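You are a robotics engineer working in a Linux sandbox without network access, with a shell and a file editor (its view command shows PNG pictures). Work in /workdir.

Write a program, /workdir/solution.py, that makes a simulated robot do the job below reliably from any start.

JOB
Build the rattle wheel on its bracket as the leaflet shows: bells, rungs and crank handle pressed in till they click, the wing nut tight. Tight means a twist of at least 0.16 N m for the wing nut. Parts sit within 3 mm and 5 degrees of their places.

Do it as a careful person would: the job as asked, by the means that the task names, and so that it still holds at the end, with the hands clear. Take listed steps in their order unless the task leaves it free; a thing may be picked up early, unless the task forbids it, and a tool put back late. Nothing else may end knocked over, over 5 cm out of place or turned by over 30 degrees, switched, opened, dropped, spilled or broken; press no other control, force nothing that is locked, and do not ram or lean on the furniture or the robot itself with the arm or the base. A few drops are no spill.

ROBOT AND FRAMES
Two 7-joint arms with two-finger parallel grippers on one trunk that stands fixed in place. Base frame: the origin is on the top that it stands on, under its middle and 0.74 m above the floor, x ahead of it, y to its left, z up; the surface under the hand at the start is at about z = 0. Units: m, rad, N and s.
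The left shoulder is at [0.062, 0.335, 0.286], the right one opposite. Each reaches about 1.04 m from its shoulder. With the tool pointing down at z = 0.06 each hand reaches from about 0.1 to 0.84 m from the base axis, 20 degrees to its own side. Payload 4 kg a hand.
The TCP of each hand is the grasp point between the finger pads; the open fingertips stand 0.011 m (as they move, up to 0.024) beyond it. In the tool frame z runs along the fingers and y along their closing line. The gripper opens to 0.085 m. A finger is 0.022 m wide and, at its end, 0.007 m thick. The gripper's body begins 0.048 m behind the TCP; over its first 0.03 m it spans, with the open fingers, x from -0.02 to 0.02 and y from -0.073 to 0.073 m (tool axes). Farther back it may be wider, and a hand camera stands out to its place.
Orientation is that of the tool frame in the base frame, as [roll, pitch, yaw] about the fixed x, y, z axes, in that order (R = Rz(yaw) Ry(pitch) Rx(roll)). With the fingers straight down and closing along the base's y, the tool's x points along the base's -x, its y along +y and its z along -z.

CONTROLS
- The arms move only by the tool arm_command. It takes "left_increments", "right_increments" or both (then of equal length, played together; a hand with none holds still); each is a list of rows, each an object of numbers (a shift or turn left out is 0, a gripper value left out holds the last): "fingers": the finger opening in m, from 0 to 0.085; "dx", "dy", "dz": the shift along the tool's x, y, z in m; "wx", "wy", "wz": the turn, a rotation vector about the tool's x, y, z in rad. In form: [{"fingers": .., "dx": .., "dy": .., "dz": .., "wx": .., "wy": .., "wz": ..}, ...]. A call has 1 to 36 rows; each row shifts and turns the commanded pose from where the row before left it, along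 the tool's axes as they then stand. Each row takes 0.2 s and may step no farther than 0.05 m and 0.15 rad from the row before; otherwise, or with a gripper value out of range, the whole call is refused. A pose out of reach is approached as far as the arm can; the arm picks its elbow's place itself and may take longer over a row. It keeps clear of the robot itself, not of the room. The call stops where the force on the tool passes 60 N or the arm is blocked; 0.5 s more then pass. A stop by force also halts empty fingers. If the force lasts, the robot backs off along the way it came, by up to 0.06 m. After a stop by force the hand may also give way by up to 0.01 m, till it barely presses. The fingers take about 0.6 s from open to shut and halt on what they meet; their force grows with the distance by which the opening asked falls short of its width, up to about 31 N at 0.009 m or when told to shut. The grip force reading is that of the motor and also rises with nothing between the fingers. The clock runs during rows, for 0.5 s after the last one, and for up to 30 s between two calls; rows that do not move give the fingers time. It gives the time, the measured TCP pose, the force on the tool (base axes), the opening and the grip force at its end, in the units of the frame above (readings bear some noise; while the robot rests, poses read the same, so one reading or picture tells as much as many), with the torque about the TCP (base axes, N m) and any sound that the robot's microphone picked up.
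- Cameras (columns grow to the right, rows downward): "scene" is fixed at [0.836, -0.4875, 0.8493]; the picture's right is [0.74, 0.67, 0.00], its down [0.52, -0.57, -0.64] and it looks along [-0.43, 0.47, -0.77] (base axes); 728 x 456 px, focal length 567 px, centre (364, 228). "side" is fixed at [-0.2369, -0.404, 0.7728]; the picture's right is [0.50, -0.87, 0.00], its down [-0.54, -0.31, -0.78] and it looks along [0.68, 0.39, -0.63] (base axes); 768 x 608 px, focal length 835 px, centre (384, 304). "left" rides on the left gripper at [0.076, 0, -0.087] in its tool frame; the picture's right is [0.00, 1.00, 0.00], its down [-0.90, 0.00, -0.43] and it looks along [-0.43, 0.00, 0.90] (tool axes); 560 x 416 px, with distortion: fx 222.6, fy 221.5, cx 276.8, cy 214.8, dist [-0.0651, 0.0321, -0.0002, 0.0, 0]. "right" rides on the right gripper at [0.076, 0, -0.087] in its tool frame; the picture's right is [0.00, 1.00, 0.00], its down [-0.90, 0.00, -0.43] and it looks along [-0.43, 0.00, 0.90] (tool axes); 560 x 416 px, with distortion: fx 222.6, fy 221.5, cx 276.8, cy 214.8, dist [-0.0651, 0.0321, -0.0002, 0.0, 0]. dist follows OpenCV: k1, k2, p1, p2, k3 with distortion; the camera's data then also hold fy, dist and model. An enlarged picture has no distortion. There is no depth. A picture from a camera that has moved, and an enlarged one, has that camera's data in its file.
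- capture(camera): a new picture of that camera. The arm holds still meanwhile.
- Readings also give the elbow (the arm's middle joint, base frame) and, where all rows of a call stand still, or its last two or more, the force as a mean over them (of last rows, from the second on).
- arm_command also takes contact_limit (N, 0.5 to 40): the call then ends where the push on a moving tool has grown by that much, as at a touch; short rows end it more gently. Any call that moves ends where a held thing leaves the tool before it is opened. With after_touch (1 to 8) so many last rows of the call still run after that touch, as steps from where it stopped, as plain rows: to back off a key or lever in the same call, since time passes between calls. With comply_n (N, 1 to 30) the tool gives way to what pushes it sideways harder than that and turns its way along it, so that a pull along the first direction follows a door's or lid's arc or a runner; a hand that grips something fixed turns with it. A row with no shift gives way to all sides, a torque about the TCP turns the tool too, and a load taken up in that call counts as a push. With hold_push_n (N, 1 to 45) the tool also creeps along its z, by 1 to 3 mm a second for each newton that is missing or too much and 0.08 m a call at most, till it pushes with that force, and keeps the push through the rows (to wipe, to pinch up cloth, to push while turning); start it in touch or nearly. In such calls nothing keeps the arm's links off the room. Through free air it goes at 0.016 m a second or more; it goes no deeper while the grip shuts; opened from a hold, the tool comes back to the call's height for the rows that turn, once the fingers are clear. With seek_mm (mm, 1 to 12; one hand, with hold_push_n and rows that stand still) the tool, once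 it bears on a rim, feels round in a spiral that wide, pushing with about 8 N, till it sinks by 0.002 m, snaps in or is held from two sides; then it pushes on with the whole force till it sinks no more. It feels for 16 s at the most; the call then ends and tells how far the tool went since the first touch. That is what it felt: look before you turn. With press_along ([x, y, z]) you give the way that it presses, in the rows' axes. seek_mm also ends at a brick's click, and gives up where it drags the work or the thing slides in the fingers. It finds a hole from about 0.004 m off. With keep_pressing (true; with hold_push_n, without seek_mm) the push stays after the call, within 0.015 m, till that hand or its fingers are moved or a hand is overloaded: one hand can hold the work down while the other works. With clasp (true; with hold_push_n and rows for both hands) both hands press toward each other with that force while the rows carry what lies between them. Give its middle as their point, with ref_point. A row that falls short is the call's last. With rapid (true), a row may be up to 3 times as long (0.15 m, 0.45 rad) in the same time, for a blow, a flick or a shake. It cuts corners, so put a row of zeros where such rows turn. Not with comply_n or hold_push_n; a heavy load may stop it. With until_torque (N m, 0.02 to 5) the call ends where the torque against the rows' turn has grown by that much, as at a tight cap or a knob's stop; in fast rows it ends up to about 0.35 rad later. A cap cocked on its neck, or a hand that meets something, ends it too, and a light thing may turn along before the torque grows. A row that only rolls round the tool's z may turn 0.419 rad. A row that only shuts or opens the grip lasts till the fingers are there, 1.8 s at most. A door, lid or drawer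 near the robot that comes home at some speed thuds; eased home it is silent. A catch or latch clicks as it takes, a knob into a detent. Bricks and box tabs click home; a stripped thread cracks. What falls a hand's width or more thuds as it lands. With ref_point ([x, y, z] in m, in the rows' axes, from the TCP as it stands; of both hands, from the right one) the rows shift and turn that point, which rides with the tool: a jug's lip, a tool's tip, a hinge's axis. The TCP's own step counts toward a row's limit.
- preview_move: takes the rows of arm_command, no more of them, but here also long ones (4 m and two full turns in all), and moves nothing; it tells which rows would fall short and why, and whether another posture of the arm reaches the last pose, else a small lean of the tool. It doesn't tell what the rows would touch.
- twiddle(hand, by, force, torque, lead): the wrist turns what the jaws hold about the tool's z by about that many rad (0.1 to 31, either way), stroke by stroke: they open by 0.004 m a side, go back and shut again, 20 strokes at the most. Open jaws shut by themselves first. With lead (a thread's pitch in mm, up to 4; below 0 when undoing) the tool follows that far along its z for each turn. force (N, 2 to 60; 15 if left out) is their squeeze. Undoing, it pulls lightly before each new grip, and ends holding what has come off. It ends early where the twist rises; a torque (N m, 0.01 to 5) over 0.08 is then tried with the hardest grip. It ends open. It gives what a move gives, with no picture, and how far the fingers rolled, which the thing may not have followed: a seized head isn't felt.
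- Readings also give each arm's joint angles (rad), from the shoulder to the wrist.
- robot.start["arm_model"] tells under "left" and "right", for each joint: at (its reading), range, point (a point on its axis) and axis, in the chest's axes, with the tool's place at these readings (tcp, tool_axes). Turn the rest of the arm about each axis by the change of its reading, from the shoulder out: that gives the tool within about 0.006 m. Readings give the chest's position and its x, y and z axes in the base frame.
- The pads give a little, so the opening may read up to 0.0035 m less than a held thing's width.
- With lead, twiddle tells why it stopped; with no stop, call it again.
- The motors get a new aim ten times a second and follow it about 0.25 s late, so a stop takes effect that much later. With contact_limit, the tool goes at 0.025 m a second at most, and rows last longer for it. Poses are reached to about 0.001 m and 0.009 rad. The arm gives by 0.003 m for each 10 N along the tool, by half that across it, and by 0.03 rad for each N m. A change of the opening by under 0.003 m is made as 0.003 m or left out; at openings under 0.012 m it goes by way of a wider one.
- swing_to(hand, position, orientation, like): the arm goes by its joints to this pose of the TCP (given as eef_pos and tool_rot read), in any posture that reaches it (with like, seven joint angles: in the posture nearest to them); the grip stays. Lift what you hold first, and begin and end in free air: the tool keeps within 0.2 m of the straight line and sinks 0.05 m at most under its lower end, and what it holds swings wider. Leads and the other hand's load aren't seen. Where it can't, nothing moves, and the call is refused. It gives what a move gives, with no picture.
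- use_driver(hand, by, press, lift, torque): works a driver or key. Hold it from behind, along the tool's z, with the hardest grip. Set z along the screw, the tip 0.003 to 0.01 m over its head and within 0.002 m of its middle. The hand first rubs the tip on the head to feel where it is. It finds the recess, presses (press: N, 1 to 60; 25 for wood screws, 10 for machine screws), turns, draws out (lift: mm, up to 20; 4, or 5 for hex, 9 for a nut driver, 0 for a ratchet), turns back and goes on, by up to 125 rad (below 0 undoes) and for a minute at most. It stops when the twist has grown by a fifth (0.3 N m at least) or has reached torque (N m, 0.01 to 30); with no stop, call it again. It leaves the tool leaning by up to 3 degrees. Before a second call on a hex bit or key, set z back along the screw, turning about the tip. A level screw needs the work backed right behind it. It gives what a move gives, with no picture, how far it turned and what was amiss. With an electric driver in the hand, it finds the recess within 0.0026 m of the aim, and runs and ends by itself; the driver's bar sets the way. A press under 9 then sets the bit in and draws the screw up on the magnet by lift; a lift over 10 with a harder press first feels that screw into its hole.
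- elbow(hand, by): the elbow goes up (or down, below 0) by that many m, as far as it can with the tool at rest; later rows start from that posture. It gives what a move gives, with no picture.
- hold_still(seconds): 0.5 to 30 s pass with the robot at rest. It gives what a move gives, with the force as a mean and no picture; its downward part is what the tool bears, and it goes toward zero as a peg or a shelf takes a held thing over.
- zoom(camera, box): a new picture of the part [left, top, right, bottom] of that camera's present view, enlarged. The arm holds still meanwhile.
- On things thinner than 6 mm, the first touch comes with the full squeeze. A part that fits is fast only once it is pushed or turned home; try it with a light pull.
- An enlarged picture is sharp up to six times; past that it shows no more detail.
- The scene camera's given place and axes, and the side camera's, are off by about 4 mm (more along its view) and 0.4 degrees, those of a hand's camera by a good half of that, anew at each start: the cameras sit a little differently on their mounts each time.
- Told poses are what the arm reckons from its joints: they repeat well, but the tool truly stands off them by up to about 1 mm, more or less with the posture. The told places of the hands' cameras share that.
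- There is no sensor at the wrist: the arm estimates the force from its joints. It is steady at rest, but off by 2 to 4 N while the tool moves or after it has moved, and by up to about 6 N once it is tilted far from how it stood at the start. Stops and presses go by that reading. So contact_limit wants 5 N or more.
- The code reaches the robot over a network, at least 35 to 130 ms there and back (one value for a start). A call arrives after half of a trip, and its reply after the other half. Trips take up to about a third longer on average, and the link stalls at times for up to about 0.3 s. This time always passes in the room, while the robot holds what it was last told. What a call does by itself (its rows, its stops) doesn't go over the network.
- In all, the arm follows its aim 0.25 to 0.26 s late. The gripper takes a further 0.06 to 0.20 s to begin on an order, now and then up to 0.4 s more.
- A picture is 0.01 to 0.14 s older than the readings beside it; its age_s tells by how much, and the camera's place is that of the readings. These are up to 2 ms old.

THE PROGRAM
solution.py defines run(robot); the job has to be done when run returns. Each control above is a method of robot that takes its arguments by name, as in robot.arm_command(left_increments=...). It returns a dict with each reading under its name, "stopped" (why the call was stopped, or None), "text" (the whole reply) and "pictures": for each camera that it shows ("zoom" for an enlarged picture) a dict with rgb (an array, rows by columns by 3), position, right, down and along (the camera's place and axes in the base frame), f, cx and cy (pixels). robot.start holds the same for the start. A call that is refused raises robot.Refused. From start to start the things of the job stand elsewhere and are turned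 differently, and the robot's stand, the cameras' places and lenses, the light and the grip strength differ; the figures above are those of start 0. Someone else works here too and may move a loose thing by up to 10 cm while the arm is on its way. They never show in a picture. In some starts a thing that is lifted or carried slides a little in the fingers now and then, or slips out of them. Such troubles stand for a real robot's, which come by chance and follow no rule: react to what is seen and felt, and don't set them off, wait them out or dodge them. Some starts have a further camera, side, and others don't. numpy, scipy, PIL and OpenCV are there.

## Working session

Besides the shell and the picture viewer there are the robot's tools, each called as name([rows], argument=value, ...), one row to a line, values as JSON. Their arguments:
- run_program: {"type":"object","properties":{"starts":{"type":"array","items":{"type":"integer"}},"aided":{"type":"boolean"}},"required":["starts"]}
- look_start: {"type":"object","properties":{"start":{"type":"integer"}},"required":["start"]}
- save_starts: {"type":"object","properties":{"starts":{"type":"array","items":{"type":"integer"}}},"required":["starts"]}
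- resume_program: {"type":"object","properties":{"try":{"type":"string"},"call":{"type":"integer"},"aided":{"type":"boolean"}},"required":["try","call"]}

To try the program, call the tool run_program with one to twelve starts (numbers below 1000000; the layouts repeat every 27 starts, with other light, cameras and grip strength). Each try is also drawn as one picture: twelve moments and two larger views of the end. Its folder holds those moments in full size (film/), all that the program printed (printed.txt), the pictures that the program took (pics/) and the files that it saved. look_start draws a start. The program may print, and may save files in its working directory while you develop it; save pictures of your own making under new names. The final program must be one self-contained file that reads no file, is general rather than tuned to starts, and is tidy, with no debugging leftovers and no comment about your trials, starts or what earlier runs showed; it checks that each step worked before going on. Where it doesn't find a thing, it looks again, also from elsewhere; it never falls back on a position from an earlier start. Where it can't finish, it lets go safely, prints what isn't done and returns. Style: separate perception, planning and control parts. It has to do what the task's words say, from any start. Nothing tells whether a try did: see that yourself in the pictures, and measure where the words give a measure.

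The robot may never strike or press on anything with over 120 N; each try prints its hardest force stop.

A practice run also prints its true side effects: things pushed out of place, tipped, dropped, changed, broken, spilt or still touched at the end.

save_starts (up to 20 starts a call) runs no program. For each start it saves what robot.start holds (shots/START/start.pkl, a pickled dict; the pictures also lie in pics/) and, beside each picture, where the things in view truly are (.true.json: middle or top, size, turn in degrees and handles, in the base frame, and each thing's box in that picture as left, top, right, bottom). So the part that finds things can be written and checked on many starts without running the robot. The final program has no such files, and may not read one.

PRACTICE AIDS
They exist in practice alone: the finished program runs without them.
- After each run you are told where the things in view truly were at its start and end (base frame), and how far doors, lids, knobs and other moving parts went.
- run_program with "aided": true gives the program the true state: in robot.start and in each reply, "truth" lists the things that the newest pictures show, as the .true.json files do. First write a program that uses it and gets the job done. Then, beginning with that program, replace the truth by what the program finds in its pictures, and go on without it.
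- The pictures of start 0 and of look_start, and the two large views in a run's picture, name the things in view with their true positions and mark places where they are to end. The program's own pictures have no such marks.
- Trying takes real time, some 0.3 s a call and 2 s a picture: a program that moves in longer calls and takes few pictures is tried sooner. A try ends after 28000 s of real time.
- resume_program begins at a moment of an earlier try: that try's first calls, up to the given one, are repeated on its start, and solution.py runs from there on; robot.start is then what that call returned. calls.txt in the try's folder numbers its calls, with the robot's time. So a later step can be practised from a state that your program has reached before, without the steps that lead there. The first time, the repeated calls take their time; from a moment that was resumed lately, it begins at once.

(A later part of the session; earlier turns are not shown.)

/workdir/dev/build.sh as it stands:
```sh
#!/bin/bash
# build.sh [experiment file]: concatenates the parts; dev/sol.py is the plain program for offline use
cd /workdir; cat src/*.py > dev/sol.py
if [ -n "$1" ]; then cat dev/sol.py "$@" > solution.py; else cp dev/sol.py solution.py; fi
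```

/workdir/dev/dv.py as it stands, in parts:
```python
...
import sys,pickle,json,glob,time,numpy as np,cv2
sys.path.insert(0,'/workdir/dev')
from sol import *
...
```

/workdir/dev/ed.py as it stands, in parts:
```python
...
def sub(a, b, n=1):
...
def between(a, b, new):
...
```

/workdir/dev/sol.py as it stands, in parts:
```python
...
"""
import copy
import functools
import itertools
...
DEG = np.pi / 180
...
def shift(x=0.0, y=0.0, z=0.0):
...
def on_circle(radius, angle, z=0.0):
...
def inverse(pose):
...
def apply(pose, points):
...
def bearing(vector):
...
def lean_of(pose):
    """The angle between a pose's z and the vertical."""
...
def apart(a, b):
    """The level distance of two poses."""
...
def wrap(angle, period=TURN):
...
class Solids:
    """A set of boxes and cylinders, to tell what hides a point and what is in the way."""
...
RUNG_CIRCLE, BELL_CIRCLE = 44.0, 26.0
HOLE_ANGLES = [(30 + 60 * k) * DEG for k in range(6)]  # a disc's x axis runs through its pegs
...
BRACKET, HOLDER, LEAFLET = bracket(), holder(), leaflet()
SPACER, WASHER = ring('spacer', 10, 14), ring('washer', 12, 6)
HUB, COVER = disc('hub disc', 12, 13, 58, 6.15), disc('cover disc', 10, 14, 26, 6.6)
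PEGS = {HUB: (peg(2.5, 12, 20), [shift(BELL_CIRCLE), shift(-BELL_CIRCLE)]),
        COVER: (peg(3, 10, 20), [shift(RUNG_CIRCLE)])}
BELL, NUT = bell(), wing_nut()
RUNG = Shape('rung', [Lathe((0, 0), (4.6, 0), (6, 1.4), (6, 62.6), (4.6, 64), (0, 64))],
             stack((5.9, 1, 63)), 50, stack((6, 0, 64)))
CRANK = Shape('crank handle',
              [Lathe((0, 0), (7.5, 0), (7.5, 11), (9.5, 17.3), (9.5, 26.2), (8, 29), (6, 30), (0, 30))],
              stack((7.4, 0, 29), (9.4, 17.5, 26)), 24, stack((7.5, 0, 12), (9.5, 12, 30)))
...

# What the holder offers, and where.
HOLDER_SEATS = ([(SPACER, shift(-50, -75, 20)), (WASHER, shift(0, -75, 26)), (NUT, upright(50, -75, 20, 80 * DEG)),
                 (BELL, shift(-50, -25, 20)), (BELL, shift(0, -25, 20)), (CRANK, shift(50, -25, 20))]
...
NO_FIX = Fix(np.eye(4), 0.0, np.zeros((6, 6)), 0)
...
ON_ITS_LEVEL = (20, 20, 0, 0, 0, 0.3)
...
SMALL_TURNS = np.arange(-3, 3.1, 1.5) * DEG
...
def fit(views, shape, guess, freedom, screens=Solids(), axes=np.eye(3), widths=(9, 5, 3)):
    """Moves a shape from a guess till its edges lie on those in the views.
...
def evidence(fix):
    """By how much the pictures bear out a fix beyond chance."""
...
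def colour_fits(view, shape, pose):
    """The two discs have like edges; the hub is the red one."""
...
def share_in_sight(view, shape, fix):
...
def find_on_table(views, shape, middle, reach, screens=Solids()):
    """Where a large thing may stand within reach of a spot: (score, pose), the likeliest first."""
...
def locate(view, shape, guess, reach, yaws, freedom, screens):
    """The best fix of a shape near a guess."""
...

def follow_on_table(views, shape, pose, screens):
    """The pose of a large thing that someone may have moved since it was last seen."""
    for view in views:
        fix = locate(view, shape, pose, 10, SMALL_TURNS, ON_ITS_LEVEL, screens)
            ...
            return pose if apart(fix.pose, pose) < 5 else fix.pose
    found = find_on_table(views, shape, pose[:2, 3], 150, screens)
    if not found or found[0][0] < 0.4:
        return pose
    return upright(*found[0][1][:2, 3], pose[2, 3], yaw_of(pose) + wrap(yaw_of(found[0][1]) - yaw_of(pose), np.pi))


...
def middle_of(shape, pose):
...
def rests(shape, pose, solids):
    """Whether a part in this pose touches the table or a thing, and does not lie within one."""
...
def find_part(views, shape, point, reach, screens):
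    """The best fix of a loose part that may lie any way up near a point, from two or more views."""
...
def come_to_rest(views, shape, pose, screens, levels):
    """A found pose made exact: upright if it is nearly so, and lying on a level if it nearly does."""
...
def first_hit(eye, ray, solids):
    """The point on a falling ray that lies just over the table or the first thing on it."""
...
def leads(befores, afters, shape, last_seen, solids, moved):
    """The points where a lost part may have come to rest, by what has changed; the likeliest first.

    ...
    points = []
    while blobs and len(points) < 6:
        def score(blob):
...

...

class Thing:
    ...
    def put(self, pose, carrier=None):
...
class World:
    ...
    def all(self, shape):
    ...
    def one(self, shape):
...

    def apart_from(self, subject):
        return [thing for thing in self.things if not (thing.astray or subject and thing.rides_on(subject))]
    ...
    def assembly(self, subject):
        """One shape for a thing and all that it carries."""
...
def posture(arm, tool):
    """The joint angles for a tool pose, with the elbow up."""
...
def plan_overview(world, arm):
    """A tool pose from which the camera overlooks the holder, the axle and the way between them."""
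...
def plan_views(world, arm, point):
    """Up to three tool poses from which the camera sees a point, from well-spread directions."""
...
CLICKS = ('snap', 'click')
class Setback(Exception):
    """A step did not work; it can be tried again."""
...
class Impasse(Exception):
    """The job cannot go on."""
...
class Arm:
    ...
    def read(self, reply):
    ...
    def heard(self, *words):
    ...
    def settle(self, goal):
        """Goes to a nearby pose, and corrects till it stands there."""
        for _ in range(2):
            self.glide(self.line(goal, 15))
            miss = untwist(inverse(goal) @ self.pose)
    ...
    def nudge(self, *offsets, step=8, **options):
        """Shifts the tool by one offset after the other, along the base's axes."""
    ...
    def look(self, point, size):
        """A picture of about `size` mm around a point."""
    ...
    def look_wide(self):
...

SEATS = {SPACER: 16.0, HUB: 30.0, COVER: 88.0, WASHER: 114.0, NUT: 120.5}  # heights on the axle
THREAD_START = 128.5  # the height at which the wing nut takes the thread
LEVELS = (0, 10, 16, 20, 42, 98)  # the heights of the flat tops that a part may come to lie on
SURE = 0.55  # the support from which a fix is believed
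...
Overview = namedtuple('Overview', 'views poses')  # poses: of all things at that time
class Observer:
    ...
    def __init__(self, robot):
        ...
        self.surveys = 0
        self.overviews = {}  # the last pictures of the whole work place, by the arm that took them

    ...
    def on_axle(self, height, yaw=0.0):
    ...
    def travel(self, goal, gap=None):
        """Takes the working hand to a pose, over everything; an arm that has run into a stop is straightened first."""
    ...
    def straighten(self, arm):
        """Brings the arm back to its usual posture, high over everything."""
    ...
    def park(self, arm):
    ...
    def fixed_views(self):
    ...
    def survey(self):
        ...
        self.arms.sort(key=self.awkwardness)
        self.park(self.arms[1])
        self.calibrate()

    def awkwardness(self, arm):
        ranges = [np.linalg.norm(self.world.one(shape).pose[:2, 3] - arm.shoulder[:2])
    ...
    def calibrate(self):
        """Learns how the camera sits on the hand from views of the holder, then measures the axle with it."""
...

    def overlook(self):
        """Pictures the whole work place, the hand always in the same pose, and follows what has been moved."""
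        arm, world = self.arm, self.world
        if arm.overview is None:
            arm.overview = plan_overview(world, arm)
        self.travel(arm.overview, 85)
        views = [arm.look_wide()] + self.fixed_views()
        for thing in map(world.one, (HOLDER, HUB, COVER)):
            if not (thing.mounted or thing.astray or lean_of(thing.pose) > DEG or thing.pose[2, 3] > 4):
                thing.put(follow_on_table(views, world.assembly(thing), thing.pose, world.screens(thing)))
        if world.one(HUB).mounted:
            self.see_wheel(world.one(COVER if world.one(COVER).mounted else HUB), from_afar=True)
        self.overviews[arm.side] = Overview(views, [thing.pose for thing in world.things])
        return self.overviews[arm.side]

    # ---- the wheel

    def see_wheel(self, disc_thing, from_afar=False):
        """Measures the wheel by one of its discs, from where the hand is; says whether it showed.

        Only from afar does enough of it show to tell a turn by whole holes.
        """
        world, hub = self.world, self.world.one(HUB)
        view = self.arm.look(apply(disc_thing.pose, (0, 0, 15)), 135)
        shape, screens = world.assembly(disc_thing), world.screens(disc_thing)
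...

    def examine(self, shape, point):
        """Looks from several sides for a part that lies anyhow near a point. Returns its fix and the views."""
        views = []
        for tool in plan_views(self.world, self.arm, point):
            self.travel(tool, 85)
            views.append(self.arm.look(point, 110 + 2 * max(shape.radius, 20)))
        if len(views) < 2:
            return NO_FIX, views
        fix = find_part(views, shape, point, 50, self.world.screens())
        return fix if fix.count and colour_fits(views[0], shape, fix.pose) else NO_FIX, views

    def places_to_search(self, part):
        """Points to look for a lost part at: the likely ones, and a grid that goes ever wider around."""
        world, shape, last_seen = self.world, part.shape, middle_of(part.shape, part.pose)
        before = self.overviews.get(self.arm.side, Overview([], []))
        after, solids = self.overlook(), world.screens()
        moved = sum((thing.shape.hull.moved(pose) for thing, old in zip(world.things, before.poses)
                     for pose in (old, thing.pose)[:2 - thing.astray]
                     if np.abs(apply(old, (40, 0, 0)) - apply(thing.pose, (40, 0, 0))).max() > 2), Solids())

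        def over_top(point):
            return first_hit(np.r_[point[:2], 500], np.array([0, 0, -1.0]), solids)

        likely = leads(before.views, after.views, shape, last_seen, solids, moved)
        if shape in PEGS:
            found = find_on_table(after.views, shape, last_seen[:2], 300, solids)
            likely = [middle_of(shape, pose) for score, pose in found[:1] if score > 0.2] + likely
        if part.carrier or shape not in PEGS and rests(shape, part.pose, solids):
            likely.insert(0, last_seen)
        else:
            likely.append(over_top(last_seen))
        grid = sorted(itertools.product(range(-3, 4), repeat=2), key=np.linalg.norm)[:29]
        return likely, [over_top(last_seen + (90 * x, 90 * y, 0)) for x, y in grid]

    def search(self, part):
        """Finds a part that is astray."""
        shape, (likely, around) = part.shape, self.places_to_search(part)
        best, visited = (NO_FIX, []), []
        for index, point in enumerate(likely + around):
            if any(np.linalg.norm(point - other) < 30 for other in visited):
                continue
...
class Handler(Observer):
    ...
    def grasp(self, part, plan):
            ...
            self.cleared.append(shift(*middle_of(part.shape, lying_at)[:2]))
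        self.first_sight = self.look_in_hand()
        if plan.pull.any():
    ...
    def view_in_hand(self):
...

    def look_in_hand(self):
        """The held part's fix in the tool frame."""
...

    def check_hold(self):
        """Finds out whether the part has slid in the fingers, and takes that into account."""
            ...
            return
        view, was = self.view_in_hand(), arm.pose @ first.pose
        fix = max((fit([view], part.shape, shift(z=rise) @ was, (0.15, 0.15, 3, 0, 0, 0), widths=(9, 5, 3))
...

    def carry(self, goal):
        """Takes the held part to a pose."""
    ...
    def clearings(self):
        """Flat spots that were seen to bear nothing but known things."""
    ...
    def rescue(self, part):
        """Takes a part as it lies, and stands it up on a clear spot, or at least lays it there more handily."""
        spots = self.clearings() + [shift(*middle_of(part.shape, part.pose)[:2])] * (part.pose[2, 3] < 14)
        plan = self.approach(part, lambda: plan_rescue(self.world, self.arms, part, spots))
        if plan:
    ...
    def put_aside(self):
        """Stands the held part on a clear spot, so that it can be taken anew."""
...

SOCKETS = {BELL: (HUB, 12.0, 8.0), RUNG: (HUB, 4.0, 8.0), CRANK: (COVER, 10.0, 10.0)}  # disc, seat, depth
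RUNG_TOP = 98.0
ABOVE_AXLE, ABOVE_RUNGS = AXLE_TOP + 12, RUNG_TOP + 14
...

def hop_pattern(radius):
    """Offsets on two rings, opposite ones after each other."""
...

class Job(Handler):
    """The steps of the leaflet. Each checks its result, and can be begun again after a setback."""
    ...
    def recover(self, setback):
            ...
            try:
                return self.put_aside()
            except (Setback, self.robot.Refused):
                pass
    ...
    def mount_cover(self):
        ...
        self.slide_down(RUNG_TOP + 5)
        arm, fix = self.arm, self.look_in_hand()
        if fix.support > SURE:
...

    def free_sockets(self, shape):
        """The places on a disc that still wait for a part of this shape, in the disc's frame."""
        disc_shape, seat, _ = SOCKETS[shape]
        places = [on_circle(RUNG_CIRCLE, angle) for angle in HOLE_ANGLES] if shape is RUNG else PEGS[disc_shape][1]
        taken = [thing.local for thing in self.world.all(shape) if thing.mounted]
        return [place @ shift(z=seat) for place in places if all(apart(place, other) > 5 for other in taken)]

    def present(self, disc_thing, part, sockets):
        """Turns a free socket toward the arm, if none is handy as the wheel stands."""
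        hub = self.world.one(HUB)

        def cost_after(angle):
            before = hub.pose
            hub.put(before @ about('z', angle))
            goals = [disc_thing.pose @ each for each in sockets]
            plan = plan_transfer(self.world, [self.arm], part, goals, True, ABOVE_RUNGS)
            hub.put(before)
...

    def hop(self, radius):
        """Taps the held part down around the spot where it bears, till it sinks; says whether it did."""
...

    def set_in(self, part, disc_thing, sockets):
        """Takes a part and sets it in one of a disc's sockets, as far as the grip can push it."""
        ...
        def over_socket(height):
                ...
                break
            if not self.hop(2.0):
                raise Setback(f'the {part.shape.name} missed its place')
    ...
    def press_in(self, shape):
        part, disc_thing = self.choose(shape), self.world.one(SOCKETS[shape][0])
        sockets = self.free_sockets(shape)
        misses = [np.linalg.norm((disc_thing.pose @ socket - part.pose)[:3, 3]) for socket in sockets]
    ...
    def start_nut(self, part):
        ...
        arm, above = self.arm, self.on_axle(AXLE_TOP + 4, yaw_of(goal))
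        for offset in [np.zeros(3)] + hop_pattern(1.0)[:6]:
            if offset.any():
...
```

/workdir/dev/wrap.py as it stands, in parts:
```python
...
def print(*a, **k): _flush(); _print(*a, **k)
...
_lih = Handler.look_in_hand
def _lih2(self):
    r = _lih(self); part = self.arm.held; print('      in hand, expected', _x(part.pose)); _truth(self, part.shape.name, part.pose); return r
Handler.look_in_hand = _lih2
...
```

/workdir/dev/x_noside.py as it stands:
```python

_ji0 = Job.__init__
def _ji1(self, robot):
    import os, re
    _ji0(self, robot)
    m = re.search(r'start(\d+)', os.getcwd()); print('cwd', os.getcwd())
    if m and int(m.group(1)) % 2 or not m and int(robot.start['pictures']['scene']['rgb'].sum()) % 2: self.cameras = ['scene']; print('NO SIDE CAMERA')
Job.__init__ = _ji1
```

```bash
cd /workdir; cat > dev/ln <<'EOF'
#!/bin/bash
# ln run fromline toline
sed -n "$2,$3p" /workdir/runs/$1/out.txt | grep -v 'locate holder\|locate cover' | sed -e 's/stopped in row \([0-9]*\) ([a-z]* hand): the force on the tool changed.*now l/TOUCH\1/' -e 's/ q3 [-0-9.]* q5 [-0-9.]*//' | cut -c1-${W:-140}
EOF
chmod +x dev/ln; dev/ln 030_start35 252 268; echo; dev/ln 030_start35 348 363; echo;  W=250 dev/ln 030_start35 378 600 | grep -v ' n[1-9] ' | head -70
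```

```text
  #194 294s l (569.0 8.2 118.1 h-33 t-0.3) n14  F[1.3, 0.9, -1.0] Tz0.02 g24.5 q7 0.08  
    locate rung pic[66] (568.6 8.6 4.7 y-17.8 l0.0) sup 0.95 n182 d[0.1 0.3 0.  0.  0.  0. ]
  #196 295s l (568.4 8.6 98.8 h-33 t-0.3) n3  F[-0.4, 0.3, 0.1] Tz0.02 g24.5 q7 0.08  
  #197 297s l (568.5 8.3 72.7 h-33 t0.1) n6 contact=8 F[1.7, -0.4, 1.3] Tz0.02 g24.5 q7 0.08  
  #198 298s l (568.5 8.1 74.3 h-33 t0.1) n1  F[2.3, 0.7, 0.5] Tz0.13 g12.0 q7 0.08  
    fit rung pic[67] (569.0 7.6 1.1 y-17.7 l4.6) sup 0.55 n273 d[ 0.8 -0.3 -3.6 -1.2 -4.5  0. ]
      in hand, expected (568.3 8.1 4.7 y-17.8 l0.0)
      truth spool rung [568.   8.  37.] yaw -108.0 tilt 0
  #200 302s l (359.4 30.5 120.7 h-35 t0.4) n20  F[0.6, -0.5, -0.1] Tz-0.11 g11.5 q7 -0.10  
    fit rung pic[68] (360.1 29.7 51.3 y-20.1 l4.8) sup 0.74 n226 d[0.3 0.2 1.4 0.  0.  0. ] best of 6, first 0.74
    fit hub disc pic[69] (400.6 15.3 29.5 y129.5 l0.0) sup 0.93 n817 d[ 0.6 -0.4  0.1  0.   0.  -0. ]
  #203 304s l (359.6 30.4 110.4 h-36 t0.4) n2  F[0.2, 0.6, 0.2] Tz-0.01 g11.5 q7 -0.09  
  #204 305s l (360.2 30.0 105.3 h-36 t0.4) n4 contact=8 F[-0.1, 1.0, 0.6] Tz0.07 g11.5 q7 -0.09 TOUCH3i 
      true wheel hub -50
    fit rung pic[70] (361.0 29.4 41.4 y-20.6 l4.8) sup 0.75 n186 d[0.4 0.2 2.9 0.  0.  0. ] best of 6, first 0.57
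  #206 306s l (362.4 30.0 105.0 h-36 t0.4) n4  F[-2.3, 2.5, 7.7] Tz-0.13 g11.5 q7 -0.08  
  #207 308s l (358.7 29.7 105.0 h-36 t0.8) n4  F[0.9, 2.3, 7.6] Tz0.03 g11.5 q7 -0.09  

  #278 408s l (601.5 -54.1 72.4 h-93 t0.2) n6 contact=8 F[0.9, 0.0, 0.1] Tz0.00 g24.5 q7 0.95  
  #279 409s l (601.6 -54.2 72.5 h-93 t0.2) n1  F[0.7, -0.1, 0.1] Tz0.01 g12.0 q7 0.95  
    fit rung pic[89] (601.5 -55.7 0.6 y-17.7 l5.1) sup 0.61 n272 d[ 0.1 -1.3 -4.1 -4.9 -1.3 -0. ]
      in hand, expected (601.8 -54.5 4.7 y-17.8 l0.0)
      truth spool rung [601. -54.  37.] yaw -108.0 tilt 0
  #281 413s l (441.9 -2.6 118.4 h-51 t0.0) n17  F[-0.2, 0.7, 0.4] Tz-0.02 g11.5 q7 0.22  
    fit rung pic[90] (443.0 -3.9 51.9 y23.6 l5.1) sup 0.83 n202 d[ 0.3 -0.3  2.8  0.   0.   0. ] best of 6, first 0.82
    fit hub disc pic[91] (400.7 14.2 29.6 y128.6 l0.0) sup 0.86 n470 d[-0.3  0.2  0.2  0.   0.  -0. ]
  #284 414s l (441.5 -2.0 107.0 h-51 t0.0) n2  F[-0.4, 0.1, -0.4] Tz-0.02 g11.5 q7 0.23  
  #285 416s l (441.8 -2.2 103.6 h-51 t0.1) n4 contact=8 F[-0.7, 1.2, -1.0] Tz0.05 g11.5 q7 0.23 TOUCH4i 
      true wheel hub -52
    fit rung pic[92] (442.8 -3.4 41.1 y23.6 l5.2) sup 0.67 n189 d[ 0.2 -0.   1.5  0.   0.   0. ] best of 6, first 0.59
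  #287 417s l (443.7 -2.0 103.6 h-51 t-0.1) n4  F[-2.3, 2.4, 5.2] Tz0.13 g11.5 q7 0.23  
  #288 419s l (440.1 -2.4 103.5 h-52 t0.3) n4  F[0.6, 0.5, 6.0] Tz0.13 g11.5 q7 0.22  
  #289 420s l (442.6 -0.4 103.8 h-52 t-0.0) n4  F[-1.7, 1.0, 8.0] Tz-0.04 g11.5 q7 0.23  
  #290 421s l (440.6 -4.0 103.5 h-52 t0.1) n4  F[-0.9, 1.2, 7.2] Tz-0.09 g11.5 q7 0.22  

rung 5 pressed in: the rung missed its place
  #306 445s l (356.6 -44.3 143.4 h-68 t-6.2) n19  F[0.3, 0.7, -0.1] Tz-0.03 g0.0 q7 0.13 stopped in row 14 (left hand): the arm was blocked; the commanded pose is now the measured one ['stops so far: 1']
  #309 451s l (498.6 24.6 237.7 h-118 t11.8) n10  F[0.4, 0.8, -0.7] Tz-0.01 g85.2 q7 1.48  ['stops so far: 1']
      true wheel hub 61
    fit hub disc pic[95] (400.8 14.4 29.9 y60.9 l0.0) sup 0.88 n1014 d[-0.1 -0.2  0.5  0.   0.  -2.7] best of 26, first 0.51
    leads [[130.0, 203.0, 8.0], [481.0, -4.0, 8.0], [47.0, 250.0, 8.0], [698.0, 244.0, 8.0], [460.0, 326.0, 8.0], [911.0, 58.0, 8.0]] 
  #313 457s l (72.1 168.3 177.2 h-150 t-21.8) n14  F[2.0, -0.6, -1.1] Tz0.21 g85.2 q7 0.34  ['stops so far: 1']
  #315 460s l (142.5 181.2 121.5 h-60 t-21.9) n13  F[-1.0, 0.6, -2.4] Tz0.13 g85.2 q7 -0.17  ['stops so far: 1']
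  #317 463s l (155.3 202.9 188.5 h-0 t-8.1) n11  F[0.4, 0.7, -2.1] Tz0.02 g85.2 q7 -0.63  ['stops so far: 1']
    find_part rung pic[96, 97, 98] at [130. 203.   8.] -> (0.0 0.0 0.0 y0.0 l0.0) sup 0.00 n0 ev -0.0 9.1s
      truth spool rung [361.  36.  66.] yaw 3.0 tilt 0
  #319 477s l (468.6 -26.2 121.2 h-120 t-21.9) n20  F[1.2, 1.1, -1.1] Tz0.19 g85.2 q7 0.83  ['stops so far: 1']
  #321 482s l (440.2 19.5 183.8 h-30 t14.9) n20  F[2.7, -0.4, -1.1] Tz-0.08 g85.2 q7 -0.33  ['stops so far: 1']
  #323 487s l (480.8 20.6 121.0 h90 t-22.0) n23  F[0.8, 0.6, 0.0] Tz0.00 g85.2 q7 -1.51  ['stops so far: 1']
    find_part rung pic[99, 100, 101] at [481.  -4.   8.] -> (451.3 -89.4 5.0 y149.2 l89.1) sup 0.54 n285 ev 1.5 11.4s
      truth spool rung [438.  -6.  66.] yaw -3.0 tilt 0
  #325 505s l (448.0 -80.4 118.3 h-120 t-22.1) n31  F[0.9, -0.2, -1.7] Tz0.10 g85.2 q7 0.81  ['stops so far: 1']
  #327 509s l (420.2 -34.9 180.7 h-30 t15.2) n17  F[0.8, 0.0, -1.7] Tz0.10 g85.2 q7 -0.46  ['stops so far: 1']
  #329 514s l (461.0 -33.1 118.6 h90 t-22.1) n21  F[1.5, 0.4, 0.1] Tz-0.13 g85.2 q7 -1.60  ['stops so far: 1']
    find_part rung pic[102, 103, 104] at [461. -59.   6.] -> (455.8 -75.5 3.7 y92.4 l78.2) sup 0.52 n335 ev 1.2 10.0s
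      truth spool rung [438.  -6.  66.] yaw -3.0 tilt 0
  #331 532s l (-20.3 250.9 177.1 h180 t-22.1) n35  F[2.5, -0.3, -0.9] Tz0.10 g85.2 q7 0.10  ['stops so far: 1']
  #333 533s l (-2.0 261.2 190.6 h-176 t-20.9) n15  F[1.5, -0.7, -1.5] Tz0.21 g85.2 q7 0.51  ["left hand out of reach, approached as far as the arm can: row 1 (row 1: the arm would meet the robot's body; short by 0.01 m and 0.035 rad)", 'stops so far:
  #340 545s l swing_to (380.2 445.8 429.7 h-100 t0.4) n0  F[-0.7, 1.3, -0.1] Tz0.03 g85.2 q7 1.17  ['stops so far: 1']
  #341 551s l (183.9 309.3 294.3 h-110 t-12.1) n16  F[1.0, 0.9, -1.2] Tz0.04 g85.2 q7 2.28  ["left hand out of reach, approached as far as the arm can: row 8 (row 8: the arm would meet the robot's body; short by 0.012 m and 0.017 rad)", 'stops so far
  #343 558s l swing_to (380.5 445.2 430.2 h-100 t0.2) n0  F[-0.2, 0.9, -2.9] Tz-0.01 g85.2 q7 1.18  ['stops so far: 1']
  #344 564s l (184.3 309.6 293.3 h-111 t-11.9) n16  F[1.3, 0.1, -1.2] Tz0.11 g85.2 q7 2.28  ["left hand out of reach, approached as far as the arm can: row 8 (row 8: the arm would meet the robot's body; short by 0.012 m and 0.017 rad)", 'stops so far
rung 5 pressed in: the left arm did not get where it was sent
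  #348 574s l swing_to (380.9 445.4 429.6 h-100 t-0.1) n0  F[-0.7, 0.0, -1.8] Tz-0.05 g85.2 q7 1.17  ['stops so far: 1']
  #349 578s l (496.9 20.4 238.2 h-118 t12.0) n15  F[-0.7, 2.1, -0.6] Tz0.10 g85.2 q7 0.93  ['stops so far: 1']
    fit hub disc pic[108] (400.4 14.2 30.0 y61.1 l0.0) sup 0.88 n1014 d[-0.4  0.   0.6  0.   0.   0.2]
    leads [[62.0, 6.0, 8.0], [686.0, 258.0, 8.0], [328.0, 437.0, 8.0], [762.0, 138.0, 8.0], [356.0, 545.0, 8.0], [-118.0, -284.0, 8.0]] 
  #353 583s l (329.6 445.7 428.7 h-100 t0.3) n15  F[0.1, -0.3, -1.1] Tz-0.07 g85.2 q7 1.37  ['stops so far: 1']
  #354 584s l swing_to (381.0 445.1 429.6 h-100 t0.4) n0  F[1.0, 1.0, -1.1] Tz0.10 g85.2 q7 1.42  ['stops so far: 1']
  #355 588s l (146.2 55.0 159.2 h-150 t31.7) n16  F[-1.6, 1.9, 0.0] Tz-0.01 g85.2 q7 1.33  ['stops so far: 1']
  #357 592s l (331.9 444.6 430.3 h-100 t0.1) n16  F[-0.4, -0.4, -0.4] Tz0.07 g85.2 q7 1.37  ['stops so far: 1']
  #358 593s l swing_to (380.8 444.7 430.3 h-100 t0.1) n0  F[-1.6, -0.2, -0.7] Tz-0.15 g85.2 q7 1.40  ['stops so far: 1']
  #359 598s l (96.5 -52.4 175.1 h-60 t-22.2) n19  F[-0.4, 1.5, 0.3] Tz-0.01 g85.2 q7 -0.03  ['stops so far: 1']
  #361 601s l (120.7 40.1 177.3 h30 t-22.1) n13  F[-0.2, -0.1, -0.7] Tz-0.05 g85.2 q7 -0.87  ['stops so far: 1']
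    find_part rung pic[109, 110, 111] at [62.  6.  8.] -> (0.0 0.0 0.0 y0.0 l0.0) sup 0.00 n0 ev -0.0 7.5s
      truth spool rung [362.  -8.  66.] yaw -9.0 tilt 0
  #363 616s l (684.8 368.8 44.7 h-90 t62.0) n34  F[1.4, -1.0, 0.2] Tz-0.22 g85.2 q7 1.71  ['stops so far: 1']
  #365 623s l (330.2 445.6 429.9 h-100 t-0.1) n28  F[-0.1, 1.0, -2.2] Tz-0.08 g85.2 q7 1.39  ['stops so far: 1']
  #366 624s l swing_to (381.3 445.4 429.7 h-100 t-0.1) n0  F[-0.1, 0.3, -0.7] Tz0.04 g85.2 q7 1.44  ['stops so far: 1']
  #367 630s l (604.8 396.3 94.0 h-60 t62.1) n24  F[3.9, -1.6, -2.1] Tz-0.35 g85.2 q7 1.34  ['stops so far: 1']
  #369 635s l (330.5 445.9 429.8 h-100 t-0.2) n24  F[0.1, 0.9, -0.2] Tz0.06 g85.2 q7 1.42  ['stops so far: 1']
  #370 636s l swing_to (381.0 444.9 429.6 h-100 t0.2) n0  F[0.0, 0.4, -0.1] Tz-0.02 g85.2 q7 1.47  ['stops so far: 1']
  #371 642s l (662.7 218.8 185.0 h60 t15.4) n23  F[0.6, -0.7, -1.6] Tz0.07 g85.2 q7 -1.77  ['stops so far: 1']
    find_part rung pic[112, 113, 114] at [686. 258.   8.] -> (642.1 204.4 30.5 y-11.8 l77.3) sup 0.58 n95 ev 1.3 9.7s
      truth spool rung [616.  -7.  37.] yaw -108.0 tilt 0
  #373 657s l (332.4 446.7 430.4 h-100 t0.5) n23  F[0.7, 0.4, -0.8] Tz-0.11 g85.2 q7 1.27  ['stops so far: 1']
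  #374 658s l swing_to (380.8 444.7 430.3 h-100 t0.2) n0  F[-0.1, 1.5, -1.1] Tz0.10 g85.2 q7 1.32  ['stops so far: 1']
  #375 662s l (650.5 213.3 181.7 h-90 t-20.2) n17  F[-0.3, -0.6, -1.0] Tz0.16 g85.2 q7 0.74  ['left hand out of reach, approached as far as the arm can: row 15 (row 15: joint 1, 6 at its end (1 is at the shoulder); short by 0.03 m and 0.017 rad)', 's
  #376 666s l (329.3 445.1 428.9 h-100 t-0.4) n16  F[0.3, 0.3, -1.4] Tz0.01 g85.2 q7 1.37  ['stops so far: 1']
  #377 668s l swing_to (380.7 445.4 429.9 h-100 t0.0) n0  F[-1.2, -0.4, -0.2] Tz-0.06 g85.2 q7 1.42  ['stops so far: 1']
  #378 672s l (648.2 210.9 181.8 h-91 t-20.0) n17  F[1.1, 0.7, -0.6] Tz0.04 g85.2 q7 0.74  ['left hand out of reach, approached as far as the arm can: row 15 (row 15: joint 1, 6 at its end (1 is at the shoulder); short by 0.03 m and 0.035 rad)', 'sto
rung 5 pressed in: the left arm did not get where it was sent
  #381 678s l (327.4 444.6 398.7 h-100 t0.3) n14  F[0.8, -0.4, -1.2] Tz0.08 g85.2 q7 1.25  ['stops so far: 1']
  #388 685s l swing_to (380.6 445.0 430.1 h-100 t0.1) n0  F[1.0, 0.2, -0.4] Tz0.05 g85.2 q7 1.18  ['stops so far: 1']
  #389 689s l (497.7 21.8 235.3 h-118 t11.9) n15  F[0.1, 1.4, -0.3] Tz0.01 g85.2 q7 0.92  ['stops so far: 1']
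    fit hub disc pic[117] (398.6 14.6 29.5 y60.9 l0.0) sup 0.88 n1017 d[-0.9  1.8  0.1  0.   0.  -0.2]
    leads [[280.0, 159.0, 8.0], [36.0, 218.0, 8.0], [243.0, 373.0, 8.0], [413.0, 482.0, 8.0], [221.0, 482.0, 8.0], [62.0, -12.0, 8.0]] 
  #393 694s l (330.7 445.2 430.6 h-100 t0.1) n15  F[-0.3, -0.5, -1.5] Tz-0.08 g85.2 q7 1.37  ['stops so far: 1']
  #394 695s l swing_to (380.6 445.2 429.9 h-100 t0.1) n0  F[-1.2, 0.0, -1.3] Tz-0.07 g85.2 q7 1.42  ['stops so far: 1']
  #395 698s l (259.9 146.9 187.6 h-150 t-8.3) n13  F[1.4, -0.6, -1.3] Tz0.21 g85.2 q7 1.33  ['stops so far: 1']
  #397 702s l (330.4 445.8 429.8 h-100 t0.0) n12  F[0.1, -0.3, -2.8] Tz-0.07 g85.2 q7 1.36  ['stops so far: 1']
  #398 703s l swing_to (381.0 444.9 429.9 h-100 t0.0) n0  F[-1.3, 1.1, -1.7] Tz-0.06 g85.2 q7 1.41  ['stops so far: 1']
  #399 707s l (294.4 137.4 187.6 h-60 t-7.9) n16  F[0.6, 0.7, 1.0] Tz0.05 g85.2 q7 0.73  ['stops so far: 1']
  #401 710s l (338.2 125.5 177.2 h-30 t-22.1) n13  F[-1.7, 0.7, -0.6] Tz0.00 g85.2 q7 0.48  ['stops so far: 1']
    find_part rung pic[118, 119, 120] at [280. 159.   8.] -> (187.4 174.2 4.0 y-89.0 l89.9) sup 0.59 n293 ev 2.4 10.8s
```

```bash
cd /workdir; W=130 dev/ln 030_start35 374 383; grep -c heard runs/030_start35/out.txt; grep -A12 '^ *30[5-6] ' runs/030_start35/calls.txt | head -3 | cut -c1-600
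```

```text
  #301 436s l (442.9 0.8 102.9 h-51 t-0.4) n4  F[-3.1, 1.3, 5.0] Tz0.01 g11.5 q7 0.21  
  #302 438s l (440.3 -5.5 102.9 h-51 t-0.5) n4  F[-0.7, 4.2, 4.0] Tz-0.13 g11.5 q7 0.19  
  #303 439s l (440.9 0.3 102.9 h-51 t0.5) n4  F[2.7, 0.9, 1.7] Tz0.04 g11.5 q7 0.20  
  #304 441s l (441.3 -4.2 102.8 h-51 t-0.6) n4  F[-4.2, 1.9, 5.3] Tz0.00 g11.5 q7 0.20  
  #305 442s l (441.5 -2.4 106.2 h-51 t0.4) n2  F[-1.4, -0.9, -2.4] Tz0.15 g11.5 q7 0.20  
rung 5 pressed in: the rung missed its place
  #306 445s l (356.6 -44.3 143.4 h-68 t-6.2) n19  F[0.3, 0.7, -0.1] Tz-0.03 g0.0 q7 0.13 stopped in row 14 (left hand): the arm wa
  #307 446s l (359.3 -42.7 143.5 h-68 t-6.4) n1  F[0.0, 0.6, -0.9] Tz-0.05 g0.0 q7 0.12  ['stops so far: 1']
  #308 448s l (358.5 -42.5 189.2 h-67 t-6.4) n6 contact=20 F[1.4, 0.8, -2.8] Tz0.07 g0.0 q7 0.14  ['stops so far: 1']
  #309 451s l (498.6 24.6 237.7 h-118 t11.8) n10  F[0.4, 0.8, -0.7] Tz-0.01 g85.2 q7 1.48  ['stops so far: 1']
7
305 441.6 s arm_command
306 444.9 s arm_command
307 445.6 s arm_command
```

```bash
cd /workdir; cat > tmp/e.py <<'EOF'
import sys; sys.path.insert(0,'/workdir/dev')
from ed import *
# A
between("    def look_in_hand(self):", "    def check_hold", '''    def look_in_hand(self, freedom):
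        """The held part's fix in the tool frame."""
        arm, part = self.arm, self.arm.held
        fix = fit([self.view_in_hand()], part.shape, part.pose, freedom, self.world.screens(part), widths=(9, 5, 3))
        return fix._replace(pose=inverse(arm.pose) @ fix.pose)

''')
sub("self.first_sight = self.look_in_hand()", "self.first_sight = self.look_in_hand((0.5, 0.5, 0, 0, 0, 0.1 * (part.shape in (HUB, COVER, NUT))))")
sub("arm, fix = self.arm, self.look_in_hand()", "arm, fix = self.arm, self.look_in_hand((1, 1, 3, 0, 0, 0.2))")
between("        view, was = self.view_in_hand(), arm.pose @ first.pose", "    def carry", '''        view, was, screens = self.view_in_hand(), arm.pose @ first.pose, self.world.screens(part)
        fixes = [fit([view], part.shape, shift(z=rise) @ was, (0.1, 0.1, 3 * (rise != 0), 0, 0, 0), screens)
                 for rise in (0, -1.5, -4, -6.5, -9, -11.5, 1.5, 4)]
        fix = max(fixes, key=lambda each: each.support + 0.05 * (each is fixes[0]))
        slide = fix.pose[2, 3] - was[2, 3]
        if fix.support < 0.55 * first.support:
            raise Setback(f'the {part.shape.name} has turned in the fingers')
        if abs(slide) > 1:
            part.put(shift(z=slide) @ part.pose, arm)
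            self.first_sight = first._replace(pose=inverse(arm.pose) @ shift(z=slide) @ was)

''')
# B
between("def hop_pattern(radius):", "class Job", '''def hop_pattern(spacing):
    """The offsets of a honeycomb around a spot, the nearest first."""
    offsets = [spacing * np.array([a + b / 2, b * np.sqrt(0.75), 0]) for a in range(-3, 4) for b in range(-3, 4)]
    return sorted(offsets, key=lambda offset: (round(np.linalg.norm(offset), 2), bearing(offset) % np.pi))[:31]


''')
between("    def hop(self, radius):", "    def set_in", '''    def hop(self):
        """Taps the held part down around the spot where it bears, till it sinks; says whether it did."""
        arm, last = self.arm, np.zeros(3)
        for offset in hop_pattern(1.7 if arm.held.shape is RUNG else 1.2)[1:]:
            level = arm.pose[2, 3]
            arm.nudge((0, 0, level + 2 - arm.aim[2, 3]), offset - last, (0, 0, 0), (0, 0, -6))
            last = offset
            if arm.pose[2, 3] < level - 2 or arm.heard(*CLICKS):
                return True
        arm.nudge((0, 0, 7), -last)
        return False

''')
sub("for offset in [np.zeros(3)] + hop_pattern(1.0)[:6]:", "for offset in hop_pattern(1.0)[:7]:")
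sub("        for _ in range(2):\n            arm.nudge((0, 0, over_socket(-2)", "        for may_hop in (True, True, False):\n            arm.nudge((0, 0, over_socket(-2)")
sub("            if not self.hop(2.0):", "            if not (may_hop and self.hop()):")
# C
sub("""            try:
                return self.put_aside()""", """            try:
                arm.nudge((0, 0, 15), (0, 0, 25), step=10)
                return self.put_aside()""")
sub("""        spots = self.clearings() + [shift(*middle_of(part.shape, part.pose)[:2])] * (part.pose[2, 3] < 14)
""", """        spots = self.clearings() + [shift(*middle_of(part.shape, part.pose)[:2])] * int(part.pose[2, 3] < 14)
""")
# D
sub("SOCKETS = {BELL: (HUB, 12.0, 8.0), RUNG: (HUB, 4.0, 8.0), CRANK: (COVER, 10.0, 10.0)}  # disc, seat, depth\n", "")
sub("SEATS = {SPACER: 16.0, HUB: 30.0, COVER: 88.0, WASHER: 114.0, NUT: 120.5}  # heights on the axle\n", "")
sub("# What the holder offers, and where.\n", """# Where the parts belong: the height on the axle, or (disc, height over its underside, depth of the fit).
SEATS = {SPACER: 16.0, HUB: 30.0, COVER: 88.0, WASHER: 114.0, NUT: 120.5}
SOCKETS = {BELL: (HUB, 12.0, 8.0), RUNG: (HUB, 4.0, 8.0), CRANK: (COVER, 10.0, 10.0)}

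# What the holder offers, and where.
""")
between("    def free_sockets(self, shape):", "    def present", "")
sub("sockets = self.free_sockets(shape)", "sockets = self.world.free_sockets(shape)")
sub('''    def apart_from(self, subject):''', '''    def free_sockets(self, shape):
        """The places on a disc that still wait for a part of this shape, in the disc's frame."""
        disc_shape, seat, _ = SOCKETS[shape]
        places = [on_circle(RUNG_CIRCLE, angle) for angle in HOLE_ANGLES] if shape is RUNG else PEGS[disc_shape][1]
        taken = [thing.local for thing in self.all(shape) if thing.mounted]
        return [place @ shift(z=seat) for place in places if all(apart(place, other) > 5 for other in taken)]

    def moved_since(self, poses):
        """The room that things took up, and take up now, which have moved since they had these poses."""
        moved = Solids()
        for thing, old in zip(self.things, poses):
            if np.abs(apply(old, (40, 0, 0)) - apply(thing.pose, (40, 0, 0))).max() > 2:
                moved += thing.shape.hull.moved(old) + (Solids() if thing.astray else thing.shape.hull.moved(thing.pose))
        return moved

    def apart_from(self, subject):''')
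between("    def overlook(self):", "    # ---- the wheel", '''    def overlook(self):
        """Pictures the whole work place, the hand always in the same pose, and follows what has been moved."""
        arm, world = self.arm, self.world
        if arm.overview is None:
            arm.overview = plan_overview(world, arm)
        self.travel(arm.overview, 85)
        views = [arm.look_wide()]
        for thing in map(world.one, (HOLDER, HUB, COVER)):
            if thing.mounted or thing.astray or lean_of(thing.pose) > DEG or thing.pose[2, 3] > 4:
                continue
            shape, screens = world.assembly(thing), world.screens(thing)
            if not stands_at(views[0], shape, thing.pose, screens):
                views[1:] = views[1:] or self.fixed_views()
                thing.put(follow_on_table(views, shape, thing.pose, screens))
        if world.one(HUB).mounted:
            self.see_wheel(world.one(COVER if world.one(COVER).mounted else HUB), from_afar=True)
        self.overviews[arm.side] = Overview(views[:1], [thing.pose for thing in world.things])

    def stand_back(self):
        """Pictures the whole table with the fixed cameras, the arm always in the same posture."""
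        self.straighten(self.arm)
        self.overviews['fixed'] = Overview(self.fixed_views(), [thing.pose for thing in self.world.things])

''')
between("def follow_on_table(views, shape, pose, screens):", "    if not found or found[0][0] < 0.4:", '''def stands_at(view, shape, pose, screens):
    fix = locate(view, shape, pose, 10, SMALL_TURNS, ON_ITS_LEVEL, screens)
    return fix.support > 0.6 and share_in_sight(view, shape, fix) > 0.3 and apart(fix.pose, pose) < 6


def follow_on_table(views, shape, pose, screens):
    """The pose of a large thing that someone may have moved since it was last seen."""
    found = find_on_table(views, shape, pose[:2, 3], 150, screens)
''')
sub("    if not found or found[0][0] < 0.4:\n        return pose\n", "    if not found or found[0][0] < 0.3 or apart(found[0][1], pose) < 10:\n        return pose\n")
sub("""        self.park(self.arms[1])
        self.calibrate()
""", """        self.park(self.arms[1])
        self.stand_back()
        self.calibrate()
""")
sub("# the last pictures of the whole work place, by the arm that took them", "# the last wide pictures, by what took them")
between("    def examine(self, shape, point):", None, '''    def examine(self, shape, point):
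        """Looks from several sides for a part that lies anyhow near a point. Returns its fix and the views."""
        views = []
        for tool in plan_views(self.world, self.arm, point):
            with contextlib.suppress(FellShort):
                self.travel(tool, 85)
                views.append(self.arm.look(point, 110 + 2 * max(shape.radius, 20)))
        if len(views) < 2:
            return NO_FIX, views
        fix = find_part(views, shape, point, 50, self.world.screens())
        return fix if fix.count and colour_fits(views[0], shape, fix.pose) else NO_FIX, views

    def places_to_search(self, part):
        """Points to look for a lost part at, the likeliest first; they end in a grid that goes ever wider."""
        world, shape, last_seen = self.world, part.shape, middle_of(part.shape, part.pose)
        before = dict(self.overviews)

        def by_changes(source):
            if source not in before:
                return []
            return leads(before[source].views, self.overviews[source].views, shape, last_seen, world.screens(),
                         world.moved_since(before[source].poses))

        def over_top(point):
            return first_hit(np.r_[point[:2], 500], np.array([0, 0, -1.0]), world.screens())

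        self.overlook()
        side = self.arm.side
        if shape in PEGS:
            views = self.overviews[side].views + self.fixed_views()
            found = find_on_table(views, shape, last_seen[:2], 300, world.screens())
            yield from (middle_of(shape, pose) for score, pose in found[:1] if score > 0.3)
        else:
            yield from (middle_of(shape, pose) for pose in self.seats_taken(shape))
        if part.carrier or rests(shape, part.pose, world.screens()):
            yield last_seen
        yield from by_changes(side)
        yield over_top(last_seen)
        self.stand_back()
        yield from by_changes('fixed')
        for x, y in sorted(itertools.product(range(-3, 4), repeat=2), key=np.linalg.norm)[1:29]:
            yield over_top(last_seen + (90 * x, 90 * y, 0))

    def seats_taken(self, shape):
        """The free places for such a part on the wheel or the axle where one seems to be."""
        world = self.world
        if shape in SOCKETS:
            seats = [world.one(SOCKETS[shape][0]).pose @ socket for socket in world.free_sockets(shape)]
        else:
            seats = [self.on_axle(THREAD_START if shape is NUT else SEATS[shape])]
        view = self.arm.look(apply(self.axle, (0, 0, 70)), 170)
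        return [seat for seat in seats if fit([view], shape, seat, (1, 1, 2, 0, 0, 0), world.screens()).support > 0.7]

    def search(self, part):
        """Finds a part that is astray. The longer the search, the less clear a sight of it is asked for."""
        shape, best, visited = part.shape, (NO_FIX, []), []
        for point in self.places_to_search(part):
            if any(np.linalg.norm(point - other) < 30 for other in visited):
                continue
            visited.append(point)
            fix, views = self.examine(shape, point)
            if fix.support > 0.5 and np.linalg.norm(middle_of(shape, fix.pose) - point) > 30:
                fix, views = self.examine(shape, middle_of(shape, fix.pose))
            best = max(best, (fix, views), key=lambda each: evidence(each[0]))
            if evidence(best[0]) > 2 and best[0].support > (0.66 if shape is NUT else 0.76) - 0.008 * len(visited):
                break
        fix, views = best
        if fix.support < SURE:
            raise Impasse(f'the {shape.name} is lost')
        pose = come_to_rest(views, shape, fix.pose, self.world.screens(), LEVELS)
        part.settled = shape not in PEGS and np.linalg.norm(middle_of(shape, pose) - middle_of(shape, part.pose)) < 4
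        part.put(pose)
        part.astray = False


''')
sub("import copy\n", "import contextlib\nimport copy\n")
sub("    while blobs and len(points) < 6:", "    blobs = [blob for blob in blobs if np.linalg.norm((blob[0] - last_seen)[:2]) < 450]\n    while blobs and len(points) < 5:")
EOF
python tmp/e.py; python - <<'EOF'
p='/workdir/dev/wrap.py'; s=open(p).read()
s=s.replace("def _lih2(self):\n    r = _lih(self);","def _lih2(self, f):\n    r = _lih(self, f);")
open(p,'w').write(s)
EOF
cat > dev/x_drop.py <<'EOF'

# dev only: opens the fingers during some carries, to practise the recovery
import os as _os, re as _re
_m = _re.search(r'(\d+)_start(\d+)', _os.getcwd())
_rng = np.random.default_rng([int(_m.group(1)), int(_m.group(2))] if _m else 0)
_DROPS = set(_rng.choice(13, globals().get('N_DROPS', 3), replace=False).tolist())
_carry0 = Handler.carry
_seen = []
def _carry(self, goal):
    part = self.arm.held
    if part not in _seen:
        _seen.append(part)
        if len(_seen) - 1 in _DROPS:
            self.robot.drop = (_rng.uniform(0.05, 0.9), (self.arm.gap + 14) / 1000); print('INJECT', part.shape.name, '%.2f' % self.robot.drop[0])
    return _carry0(self, goal)
Handler.carry = _carry
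EOF
dev/build.sh dev/x_noside.py dev/x_drop.py dev/wrap.py; python -c "import solution"; awk 'length>120{print FILENAME": "FNR}' src/*.py
```

```text
src/40_world.py: 70
```

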